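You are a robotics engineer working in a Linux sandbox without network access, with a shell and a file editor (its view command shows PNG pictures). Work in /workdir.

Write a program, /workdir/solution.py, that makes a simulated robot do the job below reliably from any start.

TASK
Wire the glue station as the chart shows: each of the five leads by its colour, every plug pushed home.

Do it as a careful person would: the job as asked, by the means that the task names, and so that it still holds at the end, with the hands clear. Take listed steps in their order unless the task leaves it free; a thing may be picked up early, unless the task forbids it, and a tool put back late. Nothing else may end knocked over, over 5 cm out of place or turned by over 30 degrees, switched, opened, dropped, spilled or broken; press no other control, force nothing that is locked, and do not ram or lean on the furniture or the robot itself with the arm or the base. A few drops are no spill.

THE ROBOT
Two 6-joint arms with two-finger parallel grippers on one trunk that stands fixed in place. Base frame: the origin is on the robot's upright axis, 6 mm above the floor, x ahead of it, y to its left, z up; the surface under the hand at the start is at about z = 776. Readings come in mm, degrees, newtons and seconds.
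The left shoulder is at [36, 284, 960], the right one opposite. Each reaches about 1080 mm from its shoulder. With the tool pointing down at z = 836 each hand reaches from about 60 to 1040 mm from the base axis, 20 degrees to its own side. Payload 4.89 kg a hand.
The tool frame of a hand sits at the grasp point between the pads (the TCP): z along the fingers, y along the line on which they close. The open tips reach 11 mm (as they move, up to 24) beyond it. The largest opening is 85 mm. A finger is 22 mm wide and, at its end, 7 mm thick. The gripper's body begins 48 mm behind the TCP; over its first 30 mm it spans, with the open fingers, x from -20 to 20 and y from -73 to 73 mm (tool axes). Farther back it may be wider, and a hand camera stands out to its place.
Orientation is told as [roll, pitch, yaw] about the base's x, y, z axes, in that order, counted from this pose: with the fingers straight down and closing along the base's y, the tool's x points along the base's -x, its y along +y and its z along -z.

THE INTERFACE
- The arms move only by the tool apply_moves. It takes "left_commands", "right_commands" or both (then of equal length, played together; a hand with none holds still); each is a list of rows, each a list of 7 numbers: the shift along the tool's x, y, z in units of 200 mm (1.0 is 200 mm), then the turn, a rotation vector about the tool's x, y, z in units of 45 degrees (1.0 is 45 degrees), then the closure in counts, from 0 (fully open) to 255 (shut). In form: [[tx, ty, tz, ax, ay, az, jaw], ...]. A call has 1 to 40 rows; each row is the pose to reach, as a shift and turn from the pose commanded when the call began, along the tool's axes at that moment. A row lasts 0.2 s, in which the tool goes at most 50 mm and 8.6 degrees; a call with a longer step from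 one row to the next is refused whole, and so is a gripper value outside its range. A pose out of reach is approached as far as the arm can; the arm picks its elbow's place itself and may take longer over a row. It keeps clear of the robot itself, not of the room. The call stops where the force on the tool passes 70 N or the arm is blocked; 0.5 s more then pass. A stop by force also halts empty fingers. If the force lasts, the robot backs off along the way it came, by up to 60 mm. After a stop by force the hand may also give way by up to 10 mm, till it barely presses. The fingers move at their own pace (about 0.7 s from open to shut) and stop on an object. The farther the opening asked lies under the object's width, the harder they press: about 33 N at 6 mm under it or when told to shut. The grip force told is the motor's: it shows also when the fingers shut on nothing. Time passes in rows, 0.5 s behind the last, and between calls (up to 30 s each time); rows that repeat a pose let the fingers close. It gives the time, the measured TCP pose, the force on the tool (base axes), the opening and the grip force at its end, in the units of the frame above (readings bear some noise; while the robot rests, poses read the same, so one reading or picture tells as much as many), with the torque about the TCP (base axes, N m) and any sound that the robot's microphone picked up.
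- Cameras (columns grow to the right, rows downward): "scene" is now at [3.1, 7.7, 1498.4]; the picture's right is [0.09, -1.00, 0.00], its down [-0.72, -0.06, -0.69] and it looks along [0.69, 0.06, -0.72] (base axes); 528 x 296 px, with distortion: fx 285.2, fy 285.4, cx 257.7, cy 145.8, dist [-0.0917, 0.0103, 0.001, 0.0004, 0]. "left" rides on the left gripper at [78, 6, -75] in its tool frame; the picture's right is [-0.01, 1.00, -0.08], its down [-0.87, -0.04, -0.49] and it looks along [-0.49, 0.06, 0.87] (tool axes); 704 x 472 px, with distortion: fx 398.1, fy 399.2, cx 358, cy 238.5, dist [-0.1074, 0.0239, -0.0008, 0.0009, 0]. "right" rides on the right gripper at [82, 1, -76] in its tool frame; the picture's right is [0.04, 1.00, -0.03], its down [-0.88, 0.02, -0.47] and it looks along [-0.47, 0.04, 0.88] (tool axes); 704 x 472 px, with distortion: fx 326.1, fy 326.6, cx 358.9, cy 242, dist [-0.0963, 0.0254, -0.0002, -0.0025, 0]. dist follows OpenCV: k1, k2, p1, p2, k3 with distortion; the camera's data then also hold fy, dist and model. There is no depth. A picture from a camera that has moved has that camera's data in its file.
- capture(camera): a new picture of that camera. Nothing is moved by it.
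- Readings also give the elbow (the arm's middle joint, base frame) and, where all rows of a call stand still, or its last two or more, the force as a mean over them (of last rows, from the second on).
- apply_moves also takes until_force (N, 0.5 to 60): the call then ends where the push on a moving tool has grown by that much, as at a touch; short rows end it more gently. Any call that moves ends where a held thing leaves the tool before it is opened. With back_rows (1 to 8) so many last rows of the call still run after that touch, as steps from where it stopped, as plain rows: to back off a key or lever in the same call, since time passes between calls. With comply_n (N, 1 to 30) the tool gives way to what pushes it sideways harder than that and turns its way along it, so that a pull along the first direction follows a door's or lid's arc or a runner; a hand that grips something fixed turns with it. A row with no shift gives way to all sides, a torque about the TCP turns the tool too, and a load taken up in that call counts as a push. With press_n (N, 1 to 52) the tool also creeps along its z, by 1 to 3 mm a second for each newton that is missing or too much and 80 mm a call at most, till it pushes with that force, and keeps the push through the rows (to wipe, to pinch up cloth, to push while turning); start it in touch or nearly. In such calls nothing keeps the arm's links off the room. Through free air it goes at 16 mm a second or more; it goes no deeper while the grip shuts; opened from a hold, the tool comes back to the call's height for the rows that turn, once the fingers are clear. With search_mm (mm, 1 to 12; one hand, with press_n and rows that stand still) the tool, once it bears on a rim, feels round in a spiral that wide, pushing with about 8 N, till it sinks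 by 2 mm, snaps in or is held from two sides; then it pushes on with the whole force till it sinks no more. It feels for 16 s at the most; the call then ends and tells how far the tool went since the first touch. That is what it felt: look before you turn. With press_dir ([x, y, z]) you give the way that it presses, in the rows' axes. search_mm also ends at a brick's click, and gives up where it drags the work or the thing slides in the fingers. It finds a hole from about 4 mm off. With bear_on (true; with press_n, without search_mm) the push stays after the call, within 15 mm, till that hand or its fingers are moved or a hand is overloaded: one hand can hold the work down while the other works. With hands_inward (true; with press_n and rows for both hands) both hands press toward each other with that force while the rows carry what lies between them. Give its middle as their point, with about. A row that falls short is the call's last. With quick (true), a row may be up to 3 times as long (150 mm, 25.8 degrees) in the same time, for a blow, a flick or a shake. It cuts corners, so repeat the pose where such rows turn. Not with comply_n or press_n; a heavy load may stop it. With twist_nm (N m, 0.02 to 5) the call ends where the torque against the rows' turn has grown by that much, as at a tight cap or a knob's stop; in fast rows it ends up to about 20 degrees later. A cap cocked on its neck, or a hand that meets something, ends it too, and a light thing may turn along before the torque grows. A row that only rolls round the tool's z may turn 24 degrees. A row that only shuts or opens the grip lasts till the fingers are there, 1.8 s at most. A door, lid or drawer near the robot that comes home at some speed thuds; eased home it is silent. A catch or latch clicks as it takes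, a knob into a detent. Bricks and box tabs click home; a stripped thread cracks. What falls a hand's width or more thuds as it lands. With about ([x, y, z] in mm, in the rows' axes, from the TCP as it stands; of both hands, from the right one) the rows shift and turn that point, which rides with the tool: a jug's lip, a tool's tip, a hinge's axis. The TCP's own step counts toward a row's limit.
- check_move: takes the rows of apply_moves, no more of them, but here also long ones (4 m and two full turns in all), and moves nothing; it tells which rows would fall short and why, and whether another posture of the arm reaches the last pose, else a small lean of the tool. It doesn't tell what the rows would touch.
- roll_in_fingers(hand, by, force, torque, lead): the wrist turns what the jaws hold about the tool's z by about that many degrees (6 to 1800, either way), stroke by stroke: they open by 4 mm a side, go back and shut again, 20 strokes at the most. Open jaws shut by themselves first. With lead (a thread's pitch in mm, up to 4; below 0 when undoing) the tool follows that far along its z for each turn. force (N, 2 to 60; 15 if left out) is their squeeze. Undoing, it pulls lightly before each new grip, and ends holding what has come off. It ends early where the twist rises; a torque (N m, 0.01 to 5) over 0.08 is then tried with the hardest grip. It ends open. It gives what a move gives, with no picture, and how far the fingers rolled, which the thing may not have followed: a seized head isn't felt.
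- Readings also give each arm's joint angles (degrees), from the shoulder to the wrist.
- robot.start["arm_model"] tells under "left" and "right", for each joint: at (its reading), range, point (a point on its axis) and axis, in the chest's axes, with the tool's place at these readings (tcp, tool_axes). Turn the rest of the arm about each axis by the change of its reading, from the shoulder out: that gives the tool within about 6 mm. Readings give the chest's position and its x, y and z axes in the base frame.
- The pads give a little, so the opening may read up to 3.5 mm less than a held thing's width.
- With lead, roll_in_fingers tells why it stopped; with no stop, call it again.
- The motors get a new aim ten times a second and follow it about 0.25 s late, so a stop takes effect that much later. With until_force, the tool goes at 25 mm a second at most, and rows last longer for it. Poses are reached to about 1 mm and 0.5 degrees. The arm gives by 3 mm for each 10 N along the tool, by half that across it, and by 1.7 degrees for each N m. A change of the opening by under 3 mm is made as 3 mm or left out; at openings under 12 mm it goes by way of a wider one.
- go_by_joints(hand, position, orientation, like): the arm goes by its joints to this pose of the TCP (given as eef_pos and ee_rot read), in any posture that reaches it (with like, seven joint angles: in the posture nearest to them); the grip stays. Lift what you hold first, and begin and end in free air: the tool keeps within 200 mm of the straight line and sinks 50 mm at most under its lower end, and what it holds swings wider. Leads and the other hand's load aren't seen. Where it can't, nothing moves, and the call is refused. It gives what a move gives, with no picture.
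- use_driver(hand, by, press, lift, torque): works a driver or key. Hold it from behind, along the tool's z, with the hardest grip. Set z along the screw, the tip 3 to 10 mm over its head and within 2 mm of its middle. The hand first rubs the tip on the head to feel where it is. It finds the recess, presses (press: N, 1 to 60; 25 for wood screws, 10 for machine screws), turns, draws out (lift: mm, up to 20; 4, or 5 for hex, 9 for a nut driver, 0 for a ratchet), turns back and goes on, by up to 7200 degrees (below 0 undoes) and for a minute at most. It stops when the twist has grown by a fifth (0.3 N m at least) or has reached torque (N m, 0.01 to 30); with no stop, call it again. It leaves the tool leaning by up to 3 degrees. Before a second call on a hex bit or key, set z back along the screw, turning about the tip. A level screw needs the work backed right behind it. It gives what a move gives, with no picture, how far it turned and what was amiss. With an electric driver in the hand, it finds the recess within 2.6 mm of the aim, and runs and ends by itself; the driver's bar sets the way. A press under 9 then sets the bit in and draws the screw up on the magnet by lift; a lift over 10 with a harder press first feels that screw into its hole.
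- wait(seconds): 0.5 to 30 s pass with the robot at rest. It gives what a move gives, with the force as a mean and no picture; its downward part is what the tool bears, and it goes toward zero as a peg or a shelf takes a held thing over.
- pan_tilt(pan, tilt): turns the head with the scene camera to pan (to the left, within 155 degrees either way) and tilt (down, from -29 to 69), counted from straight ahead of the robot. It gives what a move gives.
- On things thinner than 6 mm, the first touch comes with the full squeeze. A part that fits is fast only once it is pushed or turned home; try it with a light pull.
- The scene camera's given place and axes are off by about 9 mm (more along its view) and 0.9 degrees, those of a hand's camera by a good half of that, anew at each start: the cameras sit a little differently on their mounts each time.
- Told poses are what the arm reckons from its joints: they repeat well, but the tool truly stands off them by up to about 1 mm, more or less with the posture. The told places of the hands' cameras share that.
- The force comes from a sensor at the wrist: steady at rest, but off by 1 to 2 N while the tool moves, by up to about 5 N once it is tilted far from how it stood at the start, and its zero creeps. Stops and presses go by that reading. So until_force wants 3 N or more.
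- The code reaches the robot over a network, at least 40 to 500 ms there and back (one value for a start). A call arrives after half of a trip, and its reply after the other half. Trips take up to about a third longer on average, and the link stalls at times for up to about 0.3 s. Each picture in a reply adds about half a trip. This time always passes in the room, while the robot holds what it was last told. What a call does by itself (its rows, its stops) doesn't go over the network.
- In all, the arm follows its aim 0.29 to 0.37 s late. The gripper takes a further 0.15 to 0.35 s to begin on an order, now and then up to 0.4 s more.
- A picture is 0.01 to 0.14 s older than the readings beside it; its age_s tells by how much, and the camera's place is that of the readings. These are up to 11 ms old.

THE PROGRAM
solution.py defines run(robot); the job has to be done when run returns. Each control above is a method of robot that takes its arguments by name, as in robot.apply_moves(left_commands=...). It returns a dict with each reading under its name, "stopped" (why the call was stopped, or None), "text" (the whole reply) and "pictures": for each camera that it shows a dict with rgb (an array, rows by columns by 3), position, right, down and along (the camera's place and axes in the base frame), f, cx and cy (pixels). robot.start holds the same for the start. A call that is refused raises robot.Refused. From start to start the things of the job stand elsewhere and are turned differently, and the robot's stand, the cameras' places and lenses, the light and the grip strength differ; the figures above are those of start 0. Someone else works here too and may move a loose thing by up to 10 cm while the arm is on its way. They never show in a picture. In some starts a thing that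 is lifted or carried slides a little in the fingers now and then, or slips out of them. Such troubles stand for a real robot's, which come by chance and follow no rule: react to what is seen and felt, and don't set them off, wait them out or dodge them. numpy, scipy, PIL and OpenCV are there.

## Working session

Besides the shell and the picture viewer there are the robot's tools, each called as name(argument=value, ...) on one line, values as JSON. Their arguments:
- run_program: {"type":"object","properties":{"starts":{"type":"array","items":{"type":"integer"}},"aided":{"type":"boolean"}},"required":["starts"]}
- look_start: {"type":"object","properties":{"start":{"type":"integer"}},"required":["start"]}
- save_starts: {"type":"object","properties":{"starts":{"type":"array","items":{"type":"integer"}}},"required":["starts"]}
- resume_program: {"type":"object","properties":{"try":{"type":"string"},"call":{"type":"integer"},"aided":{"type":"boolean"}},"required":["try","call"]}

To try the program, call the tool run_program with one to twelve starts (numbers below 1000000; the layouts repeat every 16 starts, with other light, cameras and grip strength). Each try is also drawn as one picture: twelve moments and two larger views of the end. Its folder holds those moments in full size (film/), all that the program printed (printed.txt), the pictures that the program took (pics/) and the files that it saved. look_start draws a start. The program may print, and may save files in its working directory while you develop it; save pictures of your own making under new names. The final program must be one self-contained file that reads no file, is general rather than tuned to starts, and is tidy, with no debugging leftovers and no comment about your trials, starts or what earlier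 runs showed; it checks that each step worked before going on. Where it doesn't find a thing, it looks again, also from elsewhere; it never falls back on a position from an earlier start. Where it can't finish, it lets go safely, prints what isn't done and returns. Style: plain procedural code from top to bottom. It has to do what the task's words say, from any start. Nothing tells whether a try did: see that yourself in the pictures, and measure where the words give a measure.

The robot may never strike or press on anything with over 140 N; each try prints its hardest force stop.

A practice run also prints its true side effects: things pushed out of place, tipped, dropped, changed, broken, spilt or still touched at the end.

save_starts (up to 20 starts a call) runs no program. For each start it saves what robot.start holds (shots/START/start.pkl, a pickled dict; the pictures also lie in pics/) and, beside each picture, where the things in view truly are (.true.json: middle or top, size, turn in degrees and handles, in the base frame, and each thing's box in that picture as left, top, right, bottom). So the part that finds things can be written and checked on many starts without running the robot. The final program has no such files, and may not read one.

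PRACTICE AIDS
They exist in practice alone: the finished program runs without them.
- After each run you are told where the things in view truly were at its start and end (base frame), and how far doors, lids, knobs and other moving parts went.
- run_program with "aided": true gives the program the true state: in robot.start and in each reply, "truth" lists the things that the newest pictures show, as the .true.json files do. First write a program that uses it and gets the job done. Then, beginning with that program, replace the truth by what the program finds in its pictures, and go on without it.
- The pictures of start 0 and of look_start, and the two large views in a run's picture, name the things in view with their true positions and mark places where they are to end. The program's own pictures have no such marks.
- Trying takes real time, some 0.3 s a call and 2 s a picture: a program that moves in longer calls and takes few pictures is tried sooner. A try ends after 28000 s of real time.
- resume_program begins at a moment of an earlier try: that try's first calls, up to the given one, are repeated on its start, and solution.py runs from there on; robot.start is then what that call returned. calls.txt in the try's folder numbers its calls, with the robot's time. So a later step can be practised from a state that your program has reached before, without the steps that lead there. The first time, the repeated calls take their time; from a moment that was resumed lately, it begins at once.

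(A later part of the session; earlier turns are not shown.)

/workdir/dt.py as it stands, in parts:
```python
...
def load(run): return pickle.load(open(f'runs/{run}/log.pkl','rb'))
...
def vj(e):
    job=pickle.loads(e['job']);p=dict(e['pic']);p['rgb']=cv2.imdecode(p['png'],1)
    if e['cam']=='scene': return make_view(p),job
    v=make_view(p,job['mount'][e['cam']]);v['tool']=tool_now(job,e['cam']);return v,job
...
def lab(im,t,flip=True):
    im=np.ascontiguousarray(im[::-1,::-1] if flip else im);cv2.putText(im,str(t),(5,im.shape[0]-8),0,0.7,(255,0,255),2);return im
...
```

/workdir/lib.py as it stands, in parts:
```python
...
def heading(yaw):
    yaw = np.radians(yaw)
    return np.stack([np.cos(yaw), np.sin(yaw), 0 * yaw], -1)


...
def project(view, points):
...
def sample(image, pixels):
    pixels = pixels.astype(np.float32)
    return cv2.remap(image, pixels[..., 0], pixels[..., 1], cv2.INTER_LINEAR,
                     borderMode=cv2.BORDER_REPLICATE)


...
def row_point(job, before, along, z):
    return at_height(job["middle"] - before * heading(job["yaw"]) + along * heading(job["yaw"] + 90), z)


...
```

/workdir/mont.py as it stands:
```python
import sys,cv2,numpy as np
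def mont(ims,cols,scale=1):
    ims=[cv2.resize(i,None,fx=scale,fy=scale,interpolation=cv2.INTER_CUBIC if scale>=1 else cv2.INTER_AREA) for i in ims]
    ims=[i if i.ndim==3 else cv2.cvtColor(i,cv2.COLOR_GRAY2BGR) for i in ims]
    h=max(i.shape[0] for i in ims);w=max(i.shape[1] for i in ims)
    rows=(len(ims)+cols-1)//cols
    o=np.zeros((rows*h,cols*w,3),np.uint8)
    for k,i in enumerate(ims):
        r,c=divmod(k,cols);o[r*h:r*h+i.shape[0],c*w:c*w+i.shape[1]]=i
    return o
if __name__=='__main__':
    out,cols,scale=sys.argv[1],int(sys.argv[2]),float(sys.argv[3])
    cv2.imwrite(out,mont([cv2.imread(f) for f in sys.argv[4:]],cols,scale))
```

```bash
cd /workdir && cat src/e_sockets.py src/g_survey.py; cat dev/wrap.py; cat ed.py dt.py summ.py mkres.py
```

```text
# ---------------------------------------------------------------- seeing the sockets

def five_spots(view, z):
    """Five dark spots in an evenly spaced row, left to right, as points at the height z."""
    grey = np.log(view["grey"] + 15)
    strength = np.zeros_like(grey)
    for size in (2.2, 3.0, 4.2, 6.0, 8.5):
        dy, dx = np.gradient(cv2.GaussianBlur(grey, (0, 0), size))
        (dyy, dxy), dxx = np.gradient(dy), np.gradient(dx, axis=1)
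        strength = np.maximum(strength, size ** 2 * ((dxx + dyy) / 2 - np.hypot((dxx - dyy) / 2, dxy)))
    rows, columns = np.nonzero((strength == ndimage.maximum_filter(strength, 9)) & (strength > 0.07))
    order = np.argsort(-strength[rows, columns])[:80]
    if len(order) < 5:
        return None
    weight = strength[rows, columns][order]
    direction = rays(view, np.c_[columns, rows][order])
    spots = view["place"] + direction * (z - view["place"][2]) / np.minimum(direction[:, 2:], -1e-3)
    angle = np.linspace(0, 2 * np.pi, 16, endpoint=False)
    around = spots[:, None] + 15 * np.c_[0 * angle, np.cos(angle), np.sin(angle)]
    smooth = cv2.GaussianBlur(grey, (0, 0), 1.0)
    contrast = np.sort(sample(smooth, project(view, around)), 1)[:, 2] - smooth[rows, columns][order]
    weight = np.clip(contrast, 0, weight)
    best, found = 0.05, None
    for first, last in itertools.permutations(spots, 2):
        span = first - last
        if 110 < span[1] < 260 and abs(span[0]) < 0.7 * span[1]:
            gaps = length(np.linspace(first, last, 5)[:, None] - spots)
            chosen = gaps.argmin(1)
            score = weight[chosen].min() * (1 - (gaps.min(1).max() / (0.025 * length(span))) ** 2)
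            if score > best:
                best, found = score, spots[chosen]
    return found


def timer_from(sightings):
    """The timer's sockets from the three sightings that agree best, or None."""
    best, found = 28.0, None
    for three in itertools.combinations(sightings, 3):
        places, spots = (np.array(part) for part in zip(*three))
        fits = [triangulate(places, spots[:, number] - places) for number in range(5)]
        points = np.array([point for point, _ in fits])
        error = max(miss for _, miss in fits) + np.ptp(points[:, 2])
        if error < best and np.ptp(places[:, 1]) > 300 and 130 < length(points[0] - points[4]) < 230:
            best, found = error, points
    return found


def ring_scores(view, middle, yaw, width, height):
    """Points of an upright face around middle, how much each looks like a socket, and its radius."""
    u, z = np.meshgrid(np.arange(-width - 11, width + 11.1, 0.5), np.arange(-height - 11, height + 11.1, 0.5))
    points = middle + u[..., None] * heading(yaw + 90) + z[..., None] * UP
    face = cv2.GaussianBlur(np.log(sample(view["grey"], project(view, points)) + 10), (0, 0), 0.8)
    dz, du = np.gradient(face)
    unit = in_sight(view, points) / (np.hypot(du, dz) + 0.02)
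    x, y = np.meshgrid(np.arange(-11, 11.1, 0.5), np.arange(-11, 11.1, 0.5))
    reach, radii, scores = np.hypot(x, y) + 1e-6, np.arange(6.5, 10.1, 0.5), []
    for radius in radii:
        ring = np.exp(-((reach - radius) / 0.4) ** 2)
        scores.append(sum(cv2.matchTemplate(np.float32(slope * unit), np.float32(ring * way / reach / ring.sum()),
                                            cv2.TM_CCORR) for slope, way in ((du, x), (dz, y))))
    return points[22:-22, 22:-22], np.max(scores, 0), radii[np.argmax(scores, 0)]


def socket_pixel(view, guess, yaw):
    """The pixel of the socket's middle near guess, fitted to its rim; None if it does not show."""
    sight = guess - view["place"]
    if length(sight) > 420 or sight @ heading(yaw) < 0.4 * length(sight):
        return None
    angle = np.linspace(0, 2 * np.pi, 64, endpoint=False)
    spokes = np.outer(np.cos(angle), heading(yaw + 90)) + np.outer(np.sin(angle), UP)
    if not in_sight(view, guess + 12 * spokes).all():
        return None
    points, scores, radii = ring_scores(view, guess, yaw, 10, 10)
    best = np.unravel_index(scores.argmax(), scores.shape)
    if scores[best] < 0.65:
        return None
    middle, radius = points[best], radii[best]
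    shape = np.c_[np.cos(angle), np.sin(angle), np.ones(64), np.cos(2 * angle), np.sin(2 * angle)]
    for _ in range(2):
        reach = radius + np.arange(-1.3, 1.31, 0.1)
        profile = sample(view["grey"], project(view, middle + spokes[:, None] * reach[:, None]))
        rise = np.maximum(np.gradient(cv2.GaussianBlur(profile, (7, 1), 1.5), axis=1), 1e-3) ** 3
        rim, weight = rise @ reach / rise.sum(1), np.ones(64)
        for _ in range(5):
            fit = np.linalg.lstsq(shape * weight[:, None], rim * weight, rcond=None)[0]
            weight = 1 / (1 + ((rim - shape @ fit) / 0.2) ** 2)
        middle, radius = middle + fit[0] * spokes[0] + fit[1] * UP, fit[2]
    return project(view, middle)


def adjust(views, marks, sockets):
    """Fits the camera's mount and the sockets to the marks: (view number, socket, pixel)."""
    names = [name for name in sockets if sum(mark[1] == name for mark in marks) > 1]

    def misfit(values):
        moved = [remounted(view, values[:6]) for view in views]
        places = dict(zip(names, values[6:].reshape(-1, 3)))
        errors = [(project(moved[number], places[name]) - pixel) / 0.5
                  for number, name, pixel in marks if name in places]
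        return np.concatenate(errors + [values[:3] / 8, values[3:6] / 0.8])

    fit = least_squares(misfit, np.concatenate([np.zeros(6)] + [sockets[name] for name in names]))
    fit = least_squares(misfit, fit.x, loss="cauchy", f_scale=2)
    return fit.x[:6], dict(zip(names, fit.x[6:].reshape(-1, 3)))


def measure_sockets(views, mount, sockets, yaw):
    """Refines the mount and the sockets on the rims that show in the views."""
    for _ in range(2):
        marks = [(number, name, socket_pixel(remounted(view, mount), place, yaw))
                 for number, view in enumerate(views) for name, place in sockets.items()]
        mount, sockets = adjust(views, [mark for mark in marks if mark[2] is not None], sockets)
    return mount, sockets


def rings(view, middle, yaw, width, height):
    """The sockets that a view shows on the upright faces around middle, left to right."""
    points, scores, _ = ring_scores(view, middle, yaw, width, height)
    peaks = points[(scores == ndimage.maximum_filter(scores, (161, 61))) & (scores > 0.68)]
    return peaks[np.argsort(-peaks[:, 1])]


def timer_rings(view, middle, yaw):
    """The five evenly spaced sockets near middle, or None."""
    found = rings(view, middle, yaw, 160, 40)
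    for first in range(len(found) - 4):
        five = found[first:first + 5]
        if length(five - np.linspace(five[0], five[4], 5)).max() < 4:
            return five
    return None


def lone_sockets(views, middle, yaw):
    """Sockets that several views show on the faces around middle, each with its face's colour."""
    hits = [(view, point) for view in views for point in rings(view, middle, yaw, 250, 10)]
    found = []
    for _, point in hits:
        near = [(view, other) for view, other in hits if length(other - point) < 8]
        if len(near) > 1 and all(length(place - point) > 50 for place, _ in found):
            beside = np.outer([-19, -16, -13, 13, 16, 19], heading(yaw + 90))[None]
            colours = [sample(view["rgb"], project(view, other + beside))[0] for view, other in near]
            found.append((np.median([other for _, other in near], 0), np.median(np.concatenate(colours), 0)))
    return found


def name_sockets(found, names):
    """Tells the lone sockets apart by the colours of their devices."""
    def unlikeness(order):
        return sum(length(colour / colour.sum() - DEVICE_TINT[name]) for name, (_, colour) in zip(names, order))

    order = min(itertools.permutations(found, len(names)), key=unlikeness, default=())
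    return {name: place for name, (place, _) in zip(names, order)}


# ---------------------------------------------------------------- surveying the station

def note_row(job, sockets):
    """Takes the row's middle and the way that it faces from the sockets."""
    x, y, _ = np.array(list(sockets.values())).T
    job["middle"] = np.mean([sockets[name] for name in TIMER], 0)
    job["yaw"] = -float(np.degrees(np.arctan(np.polyfit(y, x, 1)[0])))


def believable(job, mount, sockets, names):
    """Whether a fit found these sockets level, where the row was seen, with the camera on its mount."""
    return (all(name in sockets for name in names) and length(mount[:3]) < 35 and length(mount[3:]) < 4
            and np.ptp([sockets[name][2] for name in names]) < 8
            and length(sockets[TIMER[2]] - job["middle"]) < 60)


def find_timer(job):
    """Looks over the bench from high up until three views agree on the timer's five sockets."""
    sightings = []
    for x, y, yaw in ((430, 260, 20), (520, 170, 8), (500, 200, 28), (420, 300, 35), (500, 280, 10),
                      (540, 160, -8), (540, 240, 20)):
        for hand, side in SIDE.items():
            move(job, hand, [(np.array([x, side * y, 1090.0]), -side * yaw, 22.0)], WIDE, rest=1)
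            view = look(job, hand)
            spots = five_spots(view, 790)
            if spots is not None:
                sightings.append((view["place"], spots))
        points = timer_from(sightings)
        if points is not None:
            note_row(job, dict(zip(TIMER, points)))
            return True
    return False


def view_row(job, hand, along, yaw, tilt, distance):
    """Looks at a place in the row of sockets, from farther off if need be; gives a list of views."""
    target = row_point(job, 0, SIDE[hand] * along, job["middle"][2])
    for more in (0, 40, 80, 120):
        pose = looking_pose(job, hand, target, job["yaw"] + SIDE[hand] * yaw, tilt, distance + more)
        if room_for(job, hand, shifted(pose, 12 * heading(job["yaw"])), WIDE):
            move(job, hand, [pose], WIDE, rest=2)
            return [look(job, hand)]
    return []


def survey_side(job, hand, back):
    """Calibrates one hand's camera and measures the timer and the devices on that side."""
    park(job, OTHER[hand])
    job["mount"][hand] = np.zeros(6)
    views, marks = [], []
    for yaw, tilt, distance in ((-10, 35, 290), (-35, 28, 270), (10, 38, 270), (-20, 40, 300), (0, 25, 300)):
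        for view in view_row(job, hand, 0, yaw, tilt, distance + back) if len(views) < 3 else []:
            five = timer_rings(view, job["middle"], job["yaw"])
            if five is not None:
                marks += [(len(views), name, pixel) for name, pixel in zip(TIMER, project(view, five))]
                views.append(view)
                sockets = dict(zip(TIMER, five))
    if len(views) < 2:
        return False
    mount, sockets = measure_sockets(views, *adjust(views, marks, sockets), job["yaw"])
    if not believable(job, mount, sockets, TIMER):
        return False
    note_row(job, sockets)
    for along, yaw, tilt, distance in ((40, 0, 35, 170), (150, -35, 30, 200), (150, -10, 10, 200),
                                       (170, 25, 35, 200), (240, 0, 35, 160), (320, -20, 10, 210),
                                       (330, 0, 42, 250), (390, 0, 35, 170), (360, 35, 30, 200)):
        views += view_row(job, hand, along, yaw, tilt, distance + back)
    mount, sockets = measure_sockets(views, mount, sockets, job["yaw"])
    if not believable(job, mount, sockets, TIMER):
        return False
    note_row(job, sockets)
    side = row_point(job, 0, SIDE[hand] * 390, job["middle"][2])
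    found = lone_sockets([remounted(view, mount) for view in views], side, job["yaw"])
    sockets.update(name_sockets(found, DEVICES[hand]))
    mount, sockets = measure_sockets(views, mount, sockets, job["yaw"])
    if not believable(job, mount, sockets, TIMER + DEVICES[hand]):
        return False
    note_row(job, sockets)
    job["mount"][hand] = mount
    job["sockets"][hand] = sockets
    return True


def share_sockets(job):
    """Gives each hand the sockets that only the other has measured, allowing for the arms' offset."""
    for hand in SIDE:
        own, others = job["sockets"][hand], job["sockets"][OTHER[hand]]
        offset = np.mean([own[name] - others[name] for name in TIMER], 0)
        own.update({name: place + offset for name, place in others.items() if name not in own})


def overview(job, hand, variant=0):
    """A map of the whole bench; each variant looks from another place."""
    before, along, yaw, tilt, distance = OVERVIEWS[variant % len(OVERVIEWS)]
    z = job["table"][hand] + PLUG_RADIUS
    target = row_point(job, before, SIDE[hand] * along, z)
    poses = (looking_pose(job, hand, target, job["yaw"] + SIDE[hand] * (yaw - turn), tilt + lean, distance - nearer)
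             for lean in (0, 10, 20) for turn in (0, 20, 40) for nearer in (0, 60))
    pose = next((pose for pose in poses if room_for(job, hand, pose, WIDE)), None)
    if pose is not None:
        travel(job, hand, pose, WIDE)
    view = look(job, hand)
    if "edge" not in job:
        job["edge"] = bench_edge(job, view)
    return scan(job, view, row_point(job, 160, 0, z), (290, 620))


def feel_table(job, hand):
    """Finds the bench's height by touching a free spot with the fingertips."""
    job["table"][hand] = job["middle"][2] - SOCKET_HEIGHT
    top = overview(job, hand)
    space = free_space(top)
    spots = [row_point(job, before, SIDE[hand] * along, job["table"][hand])
             for before in range(100, 261, 20) for along in range(-40, 261, 20)]
    for spot in sorted(spots, key=lambda spot: -map_values(top, space, spot[None])[0]):
        pose = pinch_pose(spot, job["yaw"] - SIDE[hand] * 45, WORK_TILT, 13)
        if room_for(job, hand, pose, 13):
            travel(job, hand, shifted(pose, 14 * UP), 13)
            touched = move(job, hand, [shifted(pose, -16 * UP)], step=2, until_force=4)
            job["table"][hand] += job["aim"][hand][0][2] - pose[0][2]
            move(job, hand, [shifted(pose, 80 * UP)])
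            return bool(touched)
    return False



# ======== dev logging
import pickle as _pk, time as _tm, builtins as _bi, traceback as _tb
np.set_printoptions(precision=1, suppress=True, linewidth=200)
_LOG = []
_T0 = _tm.time()
_JOB = {}
def dbg(*a):
    with open('trace.txt', 'a') as f: _bi.print(*a, file=f)
_call0 = call
_N = [0]
def call(job, control, **kw):
    _JOB['job'] = job
    r = _call0(job, control, **kw); _N[0] += 1
    if control == 'capture':
        c = kw['camera']; p = dict(r['pictures'][c])
        p['png'] = cv2.imencode('.png', np.asarray(p.pop('rgb')))[1]
        st = _pk.dumps({k: v for k, v in job.items() if k not in ('robot', 'now')} | {'now': {k: v for k, v in job['now'].items() if k != 'pictures'}})
        _LOG.append(dict(cam=c, pic=p, tag=_tb.extract_stack()[-3].name, call=_N[0], job=st, truth=r.get('truth')))
        dbg(f'  #{_N[0]} pic {len(_LOG)-1} {c} {_LOG[-1]["tag"]}')
    elif control == 'apply_moves':
        h = 'left' if 'left_commands' in kw else 'right'
        dbg(f"  #{_N[0]} t={r['time_s']:.0f}/{_tm.time()-_T0:.0f} {_tb.extract_stack()[-3].name} {h} n={len(kw[h+'_commands'])}", r[h+'_eef_pos'], r[h+'_ee_rot'], 'F', r[h+'_contact_force'], 'op', r[h+'_opening'], 'g%.0f' % r[h+'_grip_force'], ('HEARD ' + str(r['heard'])) if r.get('heard') else '', (r['stopped'] or '')[:75])
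    return r
def _short(x):
    if isinstance(x, dict): return '{..}' if 'rgb' in x or 'robot' in x or 'points' in x else '{' + ', '.join(f'{k}:{_short(v)}' for k, v in x.items() if k not in ('pose','front')) + '}'
    if isinstance(x, (list, tuple)): return '(' + ', '.join(_short(v) for v in x[:12]) + ')'
    if isinstance(x, np.ndarray): return str(x) if x.size < 16 else f'<{x.shape}>'
    if isinstance(x, (float, np.floating)): return f'{x:.2f}'
    return str(x)
def _traced(name):
    f = globals()[name]
    def g(*a, **k):
        r = f(*a, **k); dbg(name, _short([x for x in a[1:] if name=='measure_lie' or not isinstance(x,dict)]), '->', _short(r)); return r
    globals()[name] = g
for _n in '''find_timer survey_side feel_table work_on inspect_plug choose_grip take plug_in lay_down find_hole push_boot wiggle reach_down measure_lie looks_home check_socket'''.split():
    if _n in globals(): _traced(_n)
_run0 = run
def run(robot):
    try:
        _run0(robot)
    except Exception:
        dbg(_tb.format_exc()); raise
    finally:
        job = _JOB.get('job', {})
        _pk.dump(_LOG, open('log.pkl', 'wb'))
        _pk.dump({k: v for k, v in job.items() if k not in ('robot', 'now')}, open('job.pkl', 'wb'))
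import re,glob
def sub(old,new,count=1):
    hit=[f for f in glob.glob('src/*.py') if old in open(f).read()]
    assert len(hit)==1,(hit,old)
    s=open(hit[0]).read();assert s.count(old)==count,(s.count(old),old);open(hit[0],'w').write(s.replace(old,new))
def fn(name,new):
    """replace the whole top-level function"""
    pat=re.compile(r'^def '+name+r'\(.*?\n(?=\n*(?:^\S|\Z))',re.S|re.M)
    hit=[f for f in glob.glob('src/*.py') if pat.search(open(f).read())]
    assert len(hit)==1,(hit,name)
    s=open(hit[0]).read();s=pat.sub(lambda m:new.strip('\n')+'\n' if new.strip() else '',s,1)
    open(hit[0],'w').write(re.sub(r'\n{4,}','\n\n\n',s))
import sys,pickle,cv2,numpy as np,glob
from mont import mont
from lib import *
np.set_printoptions(precision=1,suppress=True,linewidth=200)
def load(run): return pickle.load(open(f'runs/{run}/log.pkl','rb'))
def endjob(run): return pickle.load(open(f'runs/{run}/job.pkl','rb'))
def vj(e):
    job=pickle.loads(e['job']);p=dict(e['pic']);p['rgb']=cv2.imdecode(p['png'],1)
    if e['cam']=='scene': return make_view(p),job
    v=make_view(p,job['mount'][e['cam']]);v['tool']=tool_now(job,e['cam']);return v,job
def bgr(v): return np.ascontiguousarray(v['rgb'][:,:,::-1].astype(np.uint8))
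def lab(im,t,flip=True):
    im=np.ascontiguousarray(im[::-1,::-1] if flip else im);cv2.putText(im,str(t),(5,im.shape[0]-8),0,0.7,(255,0,255),2);return im
if __name__=='__main__':
    cols,scale=int(sys.argv[1]),float(sys.argv[2]);ims=[]
    for a in sys.argv[3:]:
        if '_' in a: L=load(a);continue
        e=L[int(a)];ims.append(lab(bgr(vj(e)[0]),f"{a} {e['cam']} {e['tag']}",e['cam']!='scene'))
    cv2.imwrite('v/a.png',mont(ims,cols,scale))
import sys,re,glob
# one line per work step; flags unusual events
for r in [x for a in sys.argv[1:] for x in sorted(glob.glob(f'runs/{a}' + ('' if '_' in a else '_*')))]:
    out=[];cur=[];pic='';t='';g='';n=0;w=0;dn=0;chk=[]
    for l in open(f'{r}/trace.txt'):
        m=re.search(r'#(\d+) t=(\S+)',l)
        if m: t=m[2];c=m[1]
        m=re.search(r' op ([\d.]+)(.*)',l)
        if m:
            op=m[1];rest=m[2];f=l.split()[2];dn+=f=='reach_down' and 'stopped' in rest
            if 'HEARD' in rest and 'HEARD snap ' not in rest: cur.append(f'!{rest.split("HEARD")[1].split("stopped")[0].strip()}#{c}')
            if 'stopped' in rest and ('changed by as much' not in rest or f in('carry','take')): cur.append(f'!{f}:{rest.split("):")[-1][1:48].replace("the force on the tool passed its limit at","F").replace("the held thing left the tool; the commanded","left").replace("the force on the tool changed","snag     ")[:6].strip()}#{c}')
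        m=re.search(r'pic (\d+) \w+ overview',l)
        if m: pic=m[1]
        if re.search(r'pic \d+ \w+ find_hole',l): n+=1
        if l.startswith('choose_grip'): m=re.search(r'kind:(\w+).*back:(\S+),.*draw:(\d+)',l);g=(m[1][0]+(m[2] if m[1]=='cable' else '')+('d' if m[3]!='0' else '')) if m else 'none'
        if l.startswith('measure_lie'):
            m=re.search(r'pitch:(\S+), raised:(-?[\d.]+)',l)
            if abs(float(m[1]))+float(m[2])>0: cur.append(f'p{float(m[1]):.0f}/{float(m[2]):.0f}')
        if l.startswith('reach_down'):
            left=float(l.split()[-1])
            if dn>1 or left>5.5: cur.append(f'rake{dn}:{left:.0f}')
            dn=0
        if l.startswith('take'): cur.append(g+('-MISS' if 'None' in l else '' if 11.3<float(op)<13.7 else f'({op})'))
        if l.startswith('wiggle'): w+=1
        if l.startswith('push_boot'): cur.append('B'+'~'*w+('' if 'True' in l else '-GONE'));w=0
        if l.startswith('plug_in'): cur.append((f'x{n} ' if n!=1 else '')+l.split(',')[2].strip()[:4]+('' if 'True' in l else '-FAIL'));n=0
        if l.startswith('PLUG'): col=l.split()[1][:3]+('HANG' if l.split()[-1]=='0.0' else '')
        if l.startswith('work_on'):
            if not(len(cur)==2 and cur[0]=='w' and len(cur[1])==4): out.append(f"{pic}{l[9]}.{col} "+' '.join(cur or ['UNSEEN']))
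            else: out.append('+')
            cur=[]
        if l.startswith('check_socket'): out.append('CHK '+l.split(',')[1].split(')')[0]+' '+' '.join(cur) if cur else 'v');cur=[]
        if 'Error' in l or 'Refused' in l: out.append(l.strip())
    print(r[5:],t,re.sub(r'([+v])\|(?=[+v])',r'\1','|'.join(out+cur)),open(f'{r}/printed.txt').read().strip()[:200])
import sys,pickle,base64,zlib
# mkres.py body.py RUN:pic ...
S={}
for a in sys.argv[2:]:
    r,i=a.split(':');e=pickle.load(open(f'runs/{r}/log.pkl','rb'))[int(i)];j=pickle.loads(e['job']);S[j['now']['time_s']]=e['job'];print(a,'call',e['call'],j['now']['time_s'])
open('dev/m2.py','w').write(f'''
import pickle,base64,zlib
def resume(robot):
    S=pickle.loads(zlib.decompress(base64.b64decode({base64.b64encode(zlib.compress(pickle.dumps(S)))!r})))
    job=pickle.loads(S[min(S,key=lambda t:abs(t-robot.start['time_s']))]);job['robot']=robot;job['now'].update(robot.start)
    for h in SIDE:
        if length(job['aim'][h][0]-tool_now(job,h)[0])>2: job['aim'][h]=pose_now(job,h)
    return job
'''+open('src/z_run.py').read()+open(sys.argv[1]).read())
```

```bash
cd /workdir && python summ.py 018 && cat > ov.py <<'E'
import sys
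from dt import *
# ov.py cols scale RUN idx|all... : rectified overviews
cols,scale=int(sys.argv[1]),float(sys.argv[2]);ims=[]
for a in sys.argv[3:]:
    if '_' in a: L=load(a);r=a;O=[i for i,e in enumerate(L) if e['tag']=='overview'];continue
    idx=O[2:] if a=='all' else [O[2]] if a=='first' else [O[-1]] if a=='last' else [i for i in O if int(a.split(':')[0])<=i<=int(a.split(':')[1])] if ':' in a else [int(a)]
    for i in idx:
        v,job=vj(L[i]);h=L[i]['cam']
        b,al=np.mgrid[-40:370,520:-560:-1]
        P=row_point(job,0,0,job['table'][h]+6)-b[...,None]*heading(job['yaw'])+al[...,None]*heading(job['yaw']+90)
        im=sample(v['rgb'],project(v,P));im=np.clip(im*170/np.median(im),0,255)
        ims.append(lab(im[:,:,::-1].astype(np.uint8),f'{r} {i}',False))
cv2.imwrite('v/a.png',mont(ims,cols,scale))
E
python ov.py 2 0.8 018_start28 first 018_start18 first 018_start29 first 018_start24 first 018_start17 first 018_start20 first
```

```text
018_start17 1632/1937 30r.yel rake1:10 b-MISS|32r.yel rake4:12 b-MISS|34r.yel rake4:12 b-MISS|36r.yel rake1:11 b-MISS|38r.blu w B turn|44r.blu w B TABL|50r.gre w B curi|56r.gre p3/0 w B~~~~ LAMP|62l.red rake4:12 wd-MISS|66l.red rake4:8 wd-MISS|70l.bla rake4:4 w B POWE|76l.bla w B powe|82l.red p3/0 rake4:12 wd-MISS|88l.red rake4:9 wd-MISS|96r.yel rake1:12 b-MISS|102r.yel c136(2.7)|104r.yel c160(2.7)|106l.yel w B COUN|112l.yel wd B toy |122l.red rake4:12 bd-MISS|128r.red wd-MISS|136r.red rake4:9 c40-MISS Not done: the red lead is not plugged into VALVE.
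Not done: the red lead is not plugged into glue valve.
018_start18 1676/2896 30r.yel c232(2.9)|31l.red c172(3.3)|32r.yel wd x6 COUN-FAIL|+|47r.yel p8/0 w toy |53r.blu wd turn|++++|83l.red UNSEEN|85r.red bd|87r.red rake4:3 w !carry:snag#412 x0 glue-FAIL|91r.red w !carry:snag#431 x0 glue-FAIL|95r.red rake2:1 !take:snag#455 wd !carry:snag#456 x0 glue-FAIL|++|111r.red p0/5 rake2:0 wd !carry:snag#536 x0 glue-FAIL|115r.red !take:snag#550 bd|117r.red p0/4 w !carry:snag#569 x0 glue-FAIL|121r.red p5/0 rake3:0 !take:left#598 wd !carry:snag#599 x0 glue-FAIL|125r.red p-5/7 wd !carry:snag#619 x0 glue-FAIL|129r.red !take:snag#633 bd|131r.red p7/0 rake4:12 w-MISS|135r.red b|137r.red p4/0 w !carry:snag#698 x0 glue-FAIL|141r.red rake3:2 wd glue|vvvvvvvvvv 
018_start19 1210/1863 30r.blu b|32r.yel b|34l.red w|+|42r.yel rake4:4 wd x3 toy |50r.blu p7/0 w TABL|56l.blu rake2:4 bd|58r.blu wd !carry:snag#278 x0 turn-FAIL|62r.blu p8/0 wd turn|+++|86l.bla b|88l.red c40(3.0)|+++vvvvvvvvvv 
018_start20 1436/2296 32r.yel c244(3.5)|33l.yel p15/0 rake4:13 w-MISS|37l.yel rake4:11 wd-MISS|41l.yel p5/0 rake4:13 w-MISS|++|57r.gre wd curi|++|75l.red p7/0 rake4:4 w x6 glue-FAIL !carry:snag#415 !carry:snag#416|85r.red p-20/10 wd x2 glue|91r.yel rake4:14 bd-MISS|++|105r.yel c184(3.5)|106l.yel p-7/3 rake2:1 wd COUN|112l.yel p7/0 rake3:0 w B~ toy |vvvvvvvvvv 
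018_start21 849/1245 30r.yel b|32l.red c124(3.0)|34r.yel wd COUN|40l.yel p5/0 w toy |+++++|75l.red rake2:-0 wd glue|++vvvvvvvvvv 
018_start22 927/1342 30r.yel b(14.4)|32r.yel c148(3.3)|+|39l.red rake2:-0 w glue|+|50r.yel wd toy |56r.blu rake2:0 c40(3.3)|58r.blu p9/0 w turn|+|70r.gre p5/0 rake2:0 w curi|+++vvvvvvvvvv 
018_start23 1127/2047 30r.yel b|32r.yel p4/0 w COUN|37l.red wd VALV|43l.yel bd|45r.yel p6/0 w x3 toy |53l.red c40(3.1)|55r.red p7/0 w glue|61l.gre w B LAMP|67r.blu c40(3.6)|69l.gre b|+|77r.blu wd turn|83r.blu b|+|91r.bla rake2:0 w POWE|+vvvvvvvvvv 
018_start24 1080/1647 30r.yel b|32l.red b(13.7)|34r.yel b|+|41r.yel w(13.7) toy |47r.blu w B turn|53r.blu w B TABL|+|65r.gre w B LAMP|71l.red wd(13.7) VALV|77l.red w(13.7)|79r.red w(13.7) B glue|84l.bla rake2:1 w(13.7) !carry:snag#433 x0 powe-FAIL|88l.bla !travel:F 84#439 w(14.4) B~~~~ powe|94l.bla w(13.7) B POWE|vvvvvvvvvv 
018_start26 1343/2386 30r.yel bd|32r.yel w B COUN|++|50r.blu rake2:4 b|52r.blu rake4:8 b-MISS|54r.blu b|56r.blu wd B turn|++|74l.bla w B powe|80l.red c124(2.3)|82l.bla w B POWE|88r.red rake2:-0 w(17.7) !carry:snag#464|92r.red UNSEEN|94r.red c64 !carry:snag#480|96r.red p19/0 w x6 VALV-FAIL|106r.red p10/0 w B VALV|112r.red p7/0 w B glue|vvvvvvvvvv 
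018_start28 1831/3093 +|35r.yel c76(3.6)|+|43l.red c124(3.6)|45r.yel p4/0 w COUN|51r.red p5/0 wd B glue|+|63r.blu wd TABL|+|75r.gre w !carry:snag#321 x0 curi-FAIL|79r.gre rake4:8 b-MISS|81r.gre rake3:4 bd !carry:snag#375|83r.gre rake4:8 bd-MISS|85r.gre rake4:8 bd-MISS|87l.bla wd x3 powe|95l.bla UNSEEN|97l.bla UNSEEN|99l.bla UNSEEN|105l.bla c40(3.2)|107l.bla !travel:F 86#513|109l.bla UNSEEN|111l.bla rake4:14 b-MISS|113l.bla p-20/35 b-MISS|117l.bla p30/10 rake4:10 w-MISS|123l.bla bd-MISS|125l.bla bd(9.7)|127l.bla p-14/7 wd(6.9) !carry:snag#629|131l.bla rake4:4 c124-MISS|136r.bla rake4:18 b-MISS|142r.gre rake4:8 bd-MISS Not done: the green lead is not plugged into curing lamp.
Not done: the black lead is not plugged into POWER.
018_start29 1396/2009 30l.red rake1:8 b-MISS|32l.red b|34r.yel b|36r.yel w B COUN|42r.yel bd|44l.yel w B toy |50r.blu w B turn|56r.blu w B TABL|62r.gre w B curi|68r.gre w B LAMP|74l.red b|76l.red rake4:8 wd-MISS|80l.bla p4/0 rake2:0 !take:snag#432 wd(14.0) !carry:snag#433 x0 powe-FAIL !carry:snag#434|84l.bla p3/0 rake2:-0 !take:snag#458 wd !carry:snag#459 x0 powe-FAIL !carry:snag#460|88l.bla w B powe|94l.red rake4:8 bd-MISS|96l.red rake2:0 wd B VALV|102l.red rake4:12 bd-MISS|104l.red p20/7 bd|109l.bla w B POWE|115l.red wd B glue|vvvvvvvvvv 
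018_start30 802/1226 ++|42r.yel wd toy |48r.blu w B TABL|54r.blu wd turn|60r.red p5/0 rake2:0 wd glue|++++vvvvvvvvvv 
```

View /workdir/v/a.png

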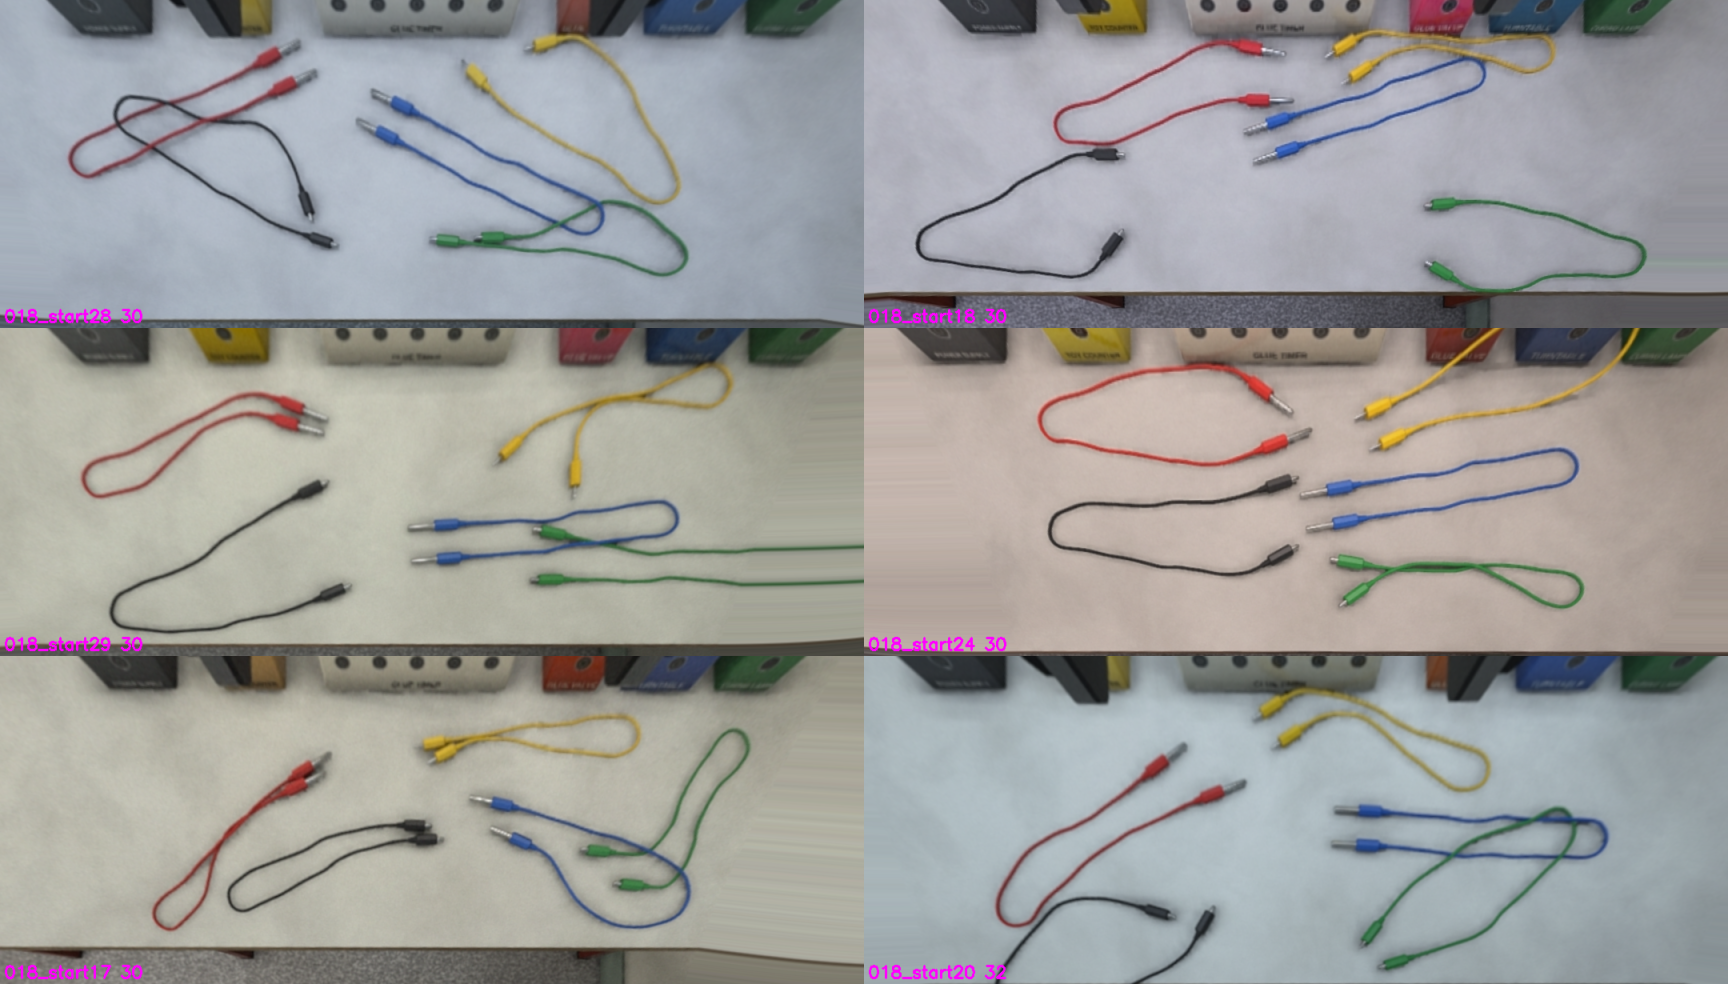

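```bash
cd /workdir && python ov.py 2 0.75 018_start28 35:87
```

```text
(no output)
```

View /workdir/v/a.png

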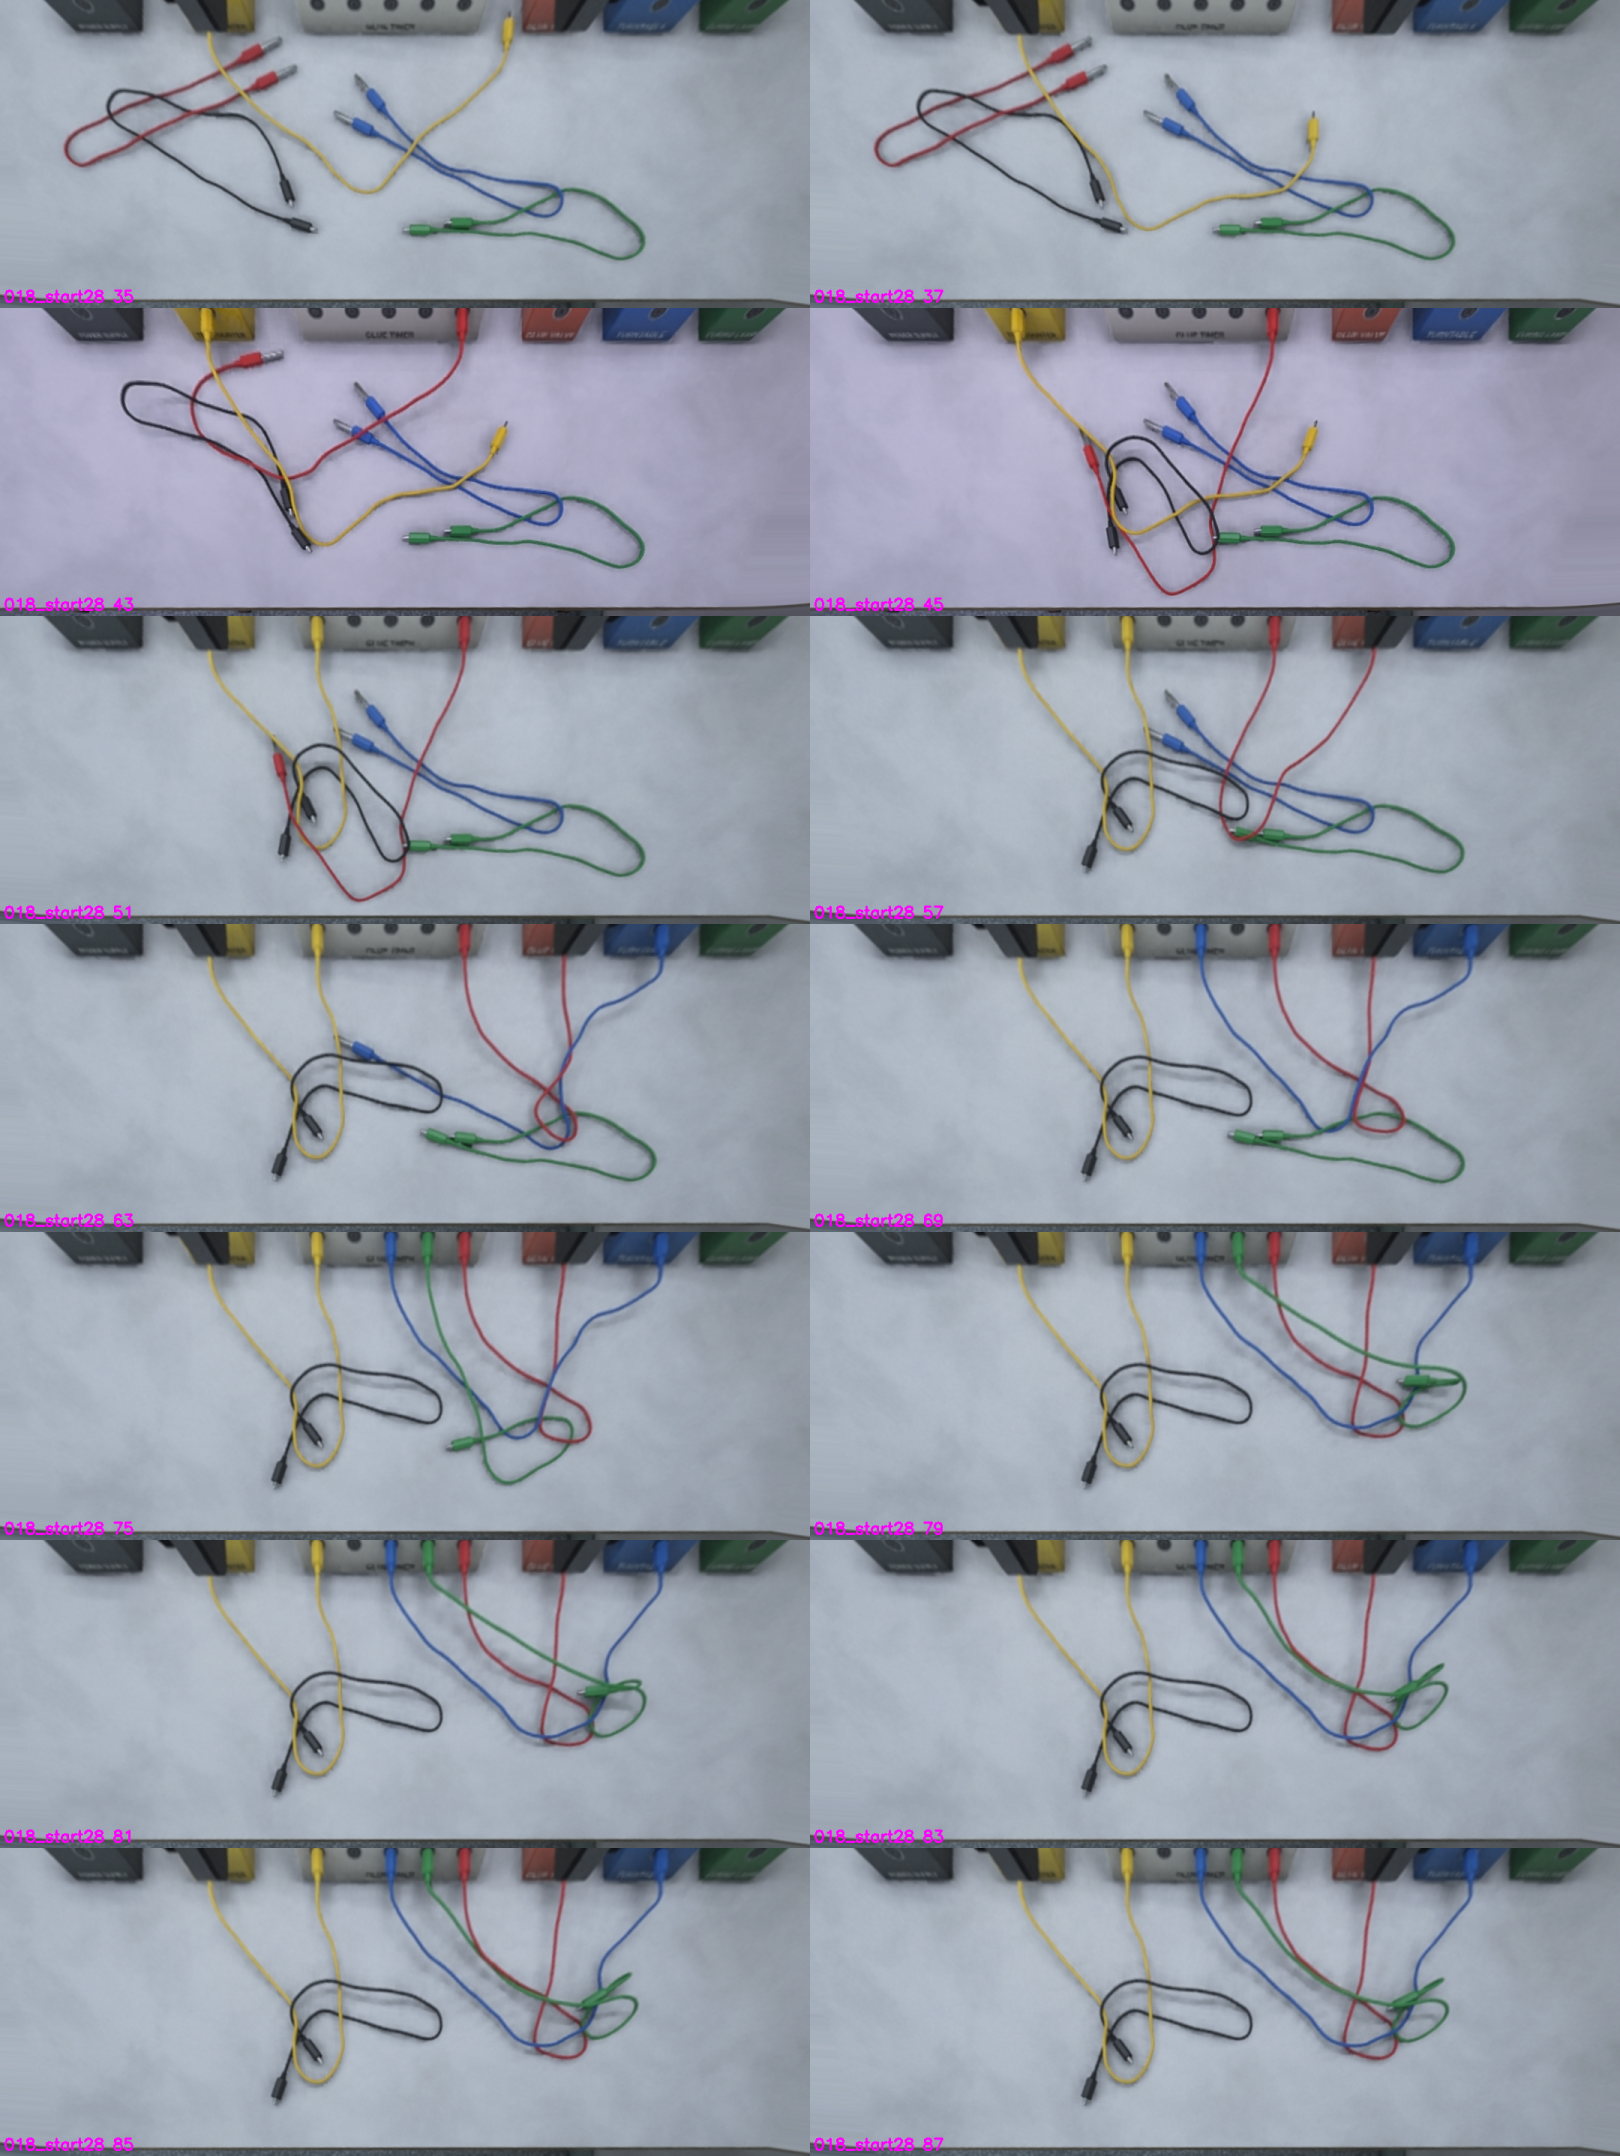

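```bash
cd /workdir && python ov.py 3 0.55 018_start18 31:53 83:115 018_start29 50 74:94
```

```text
(no output)
```

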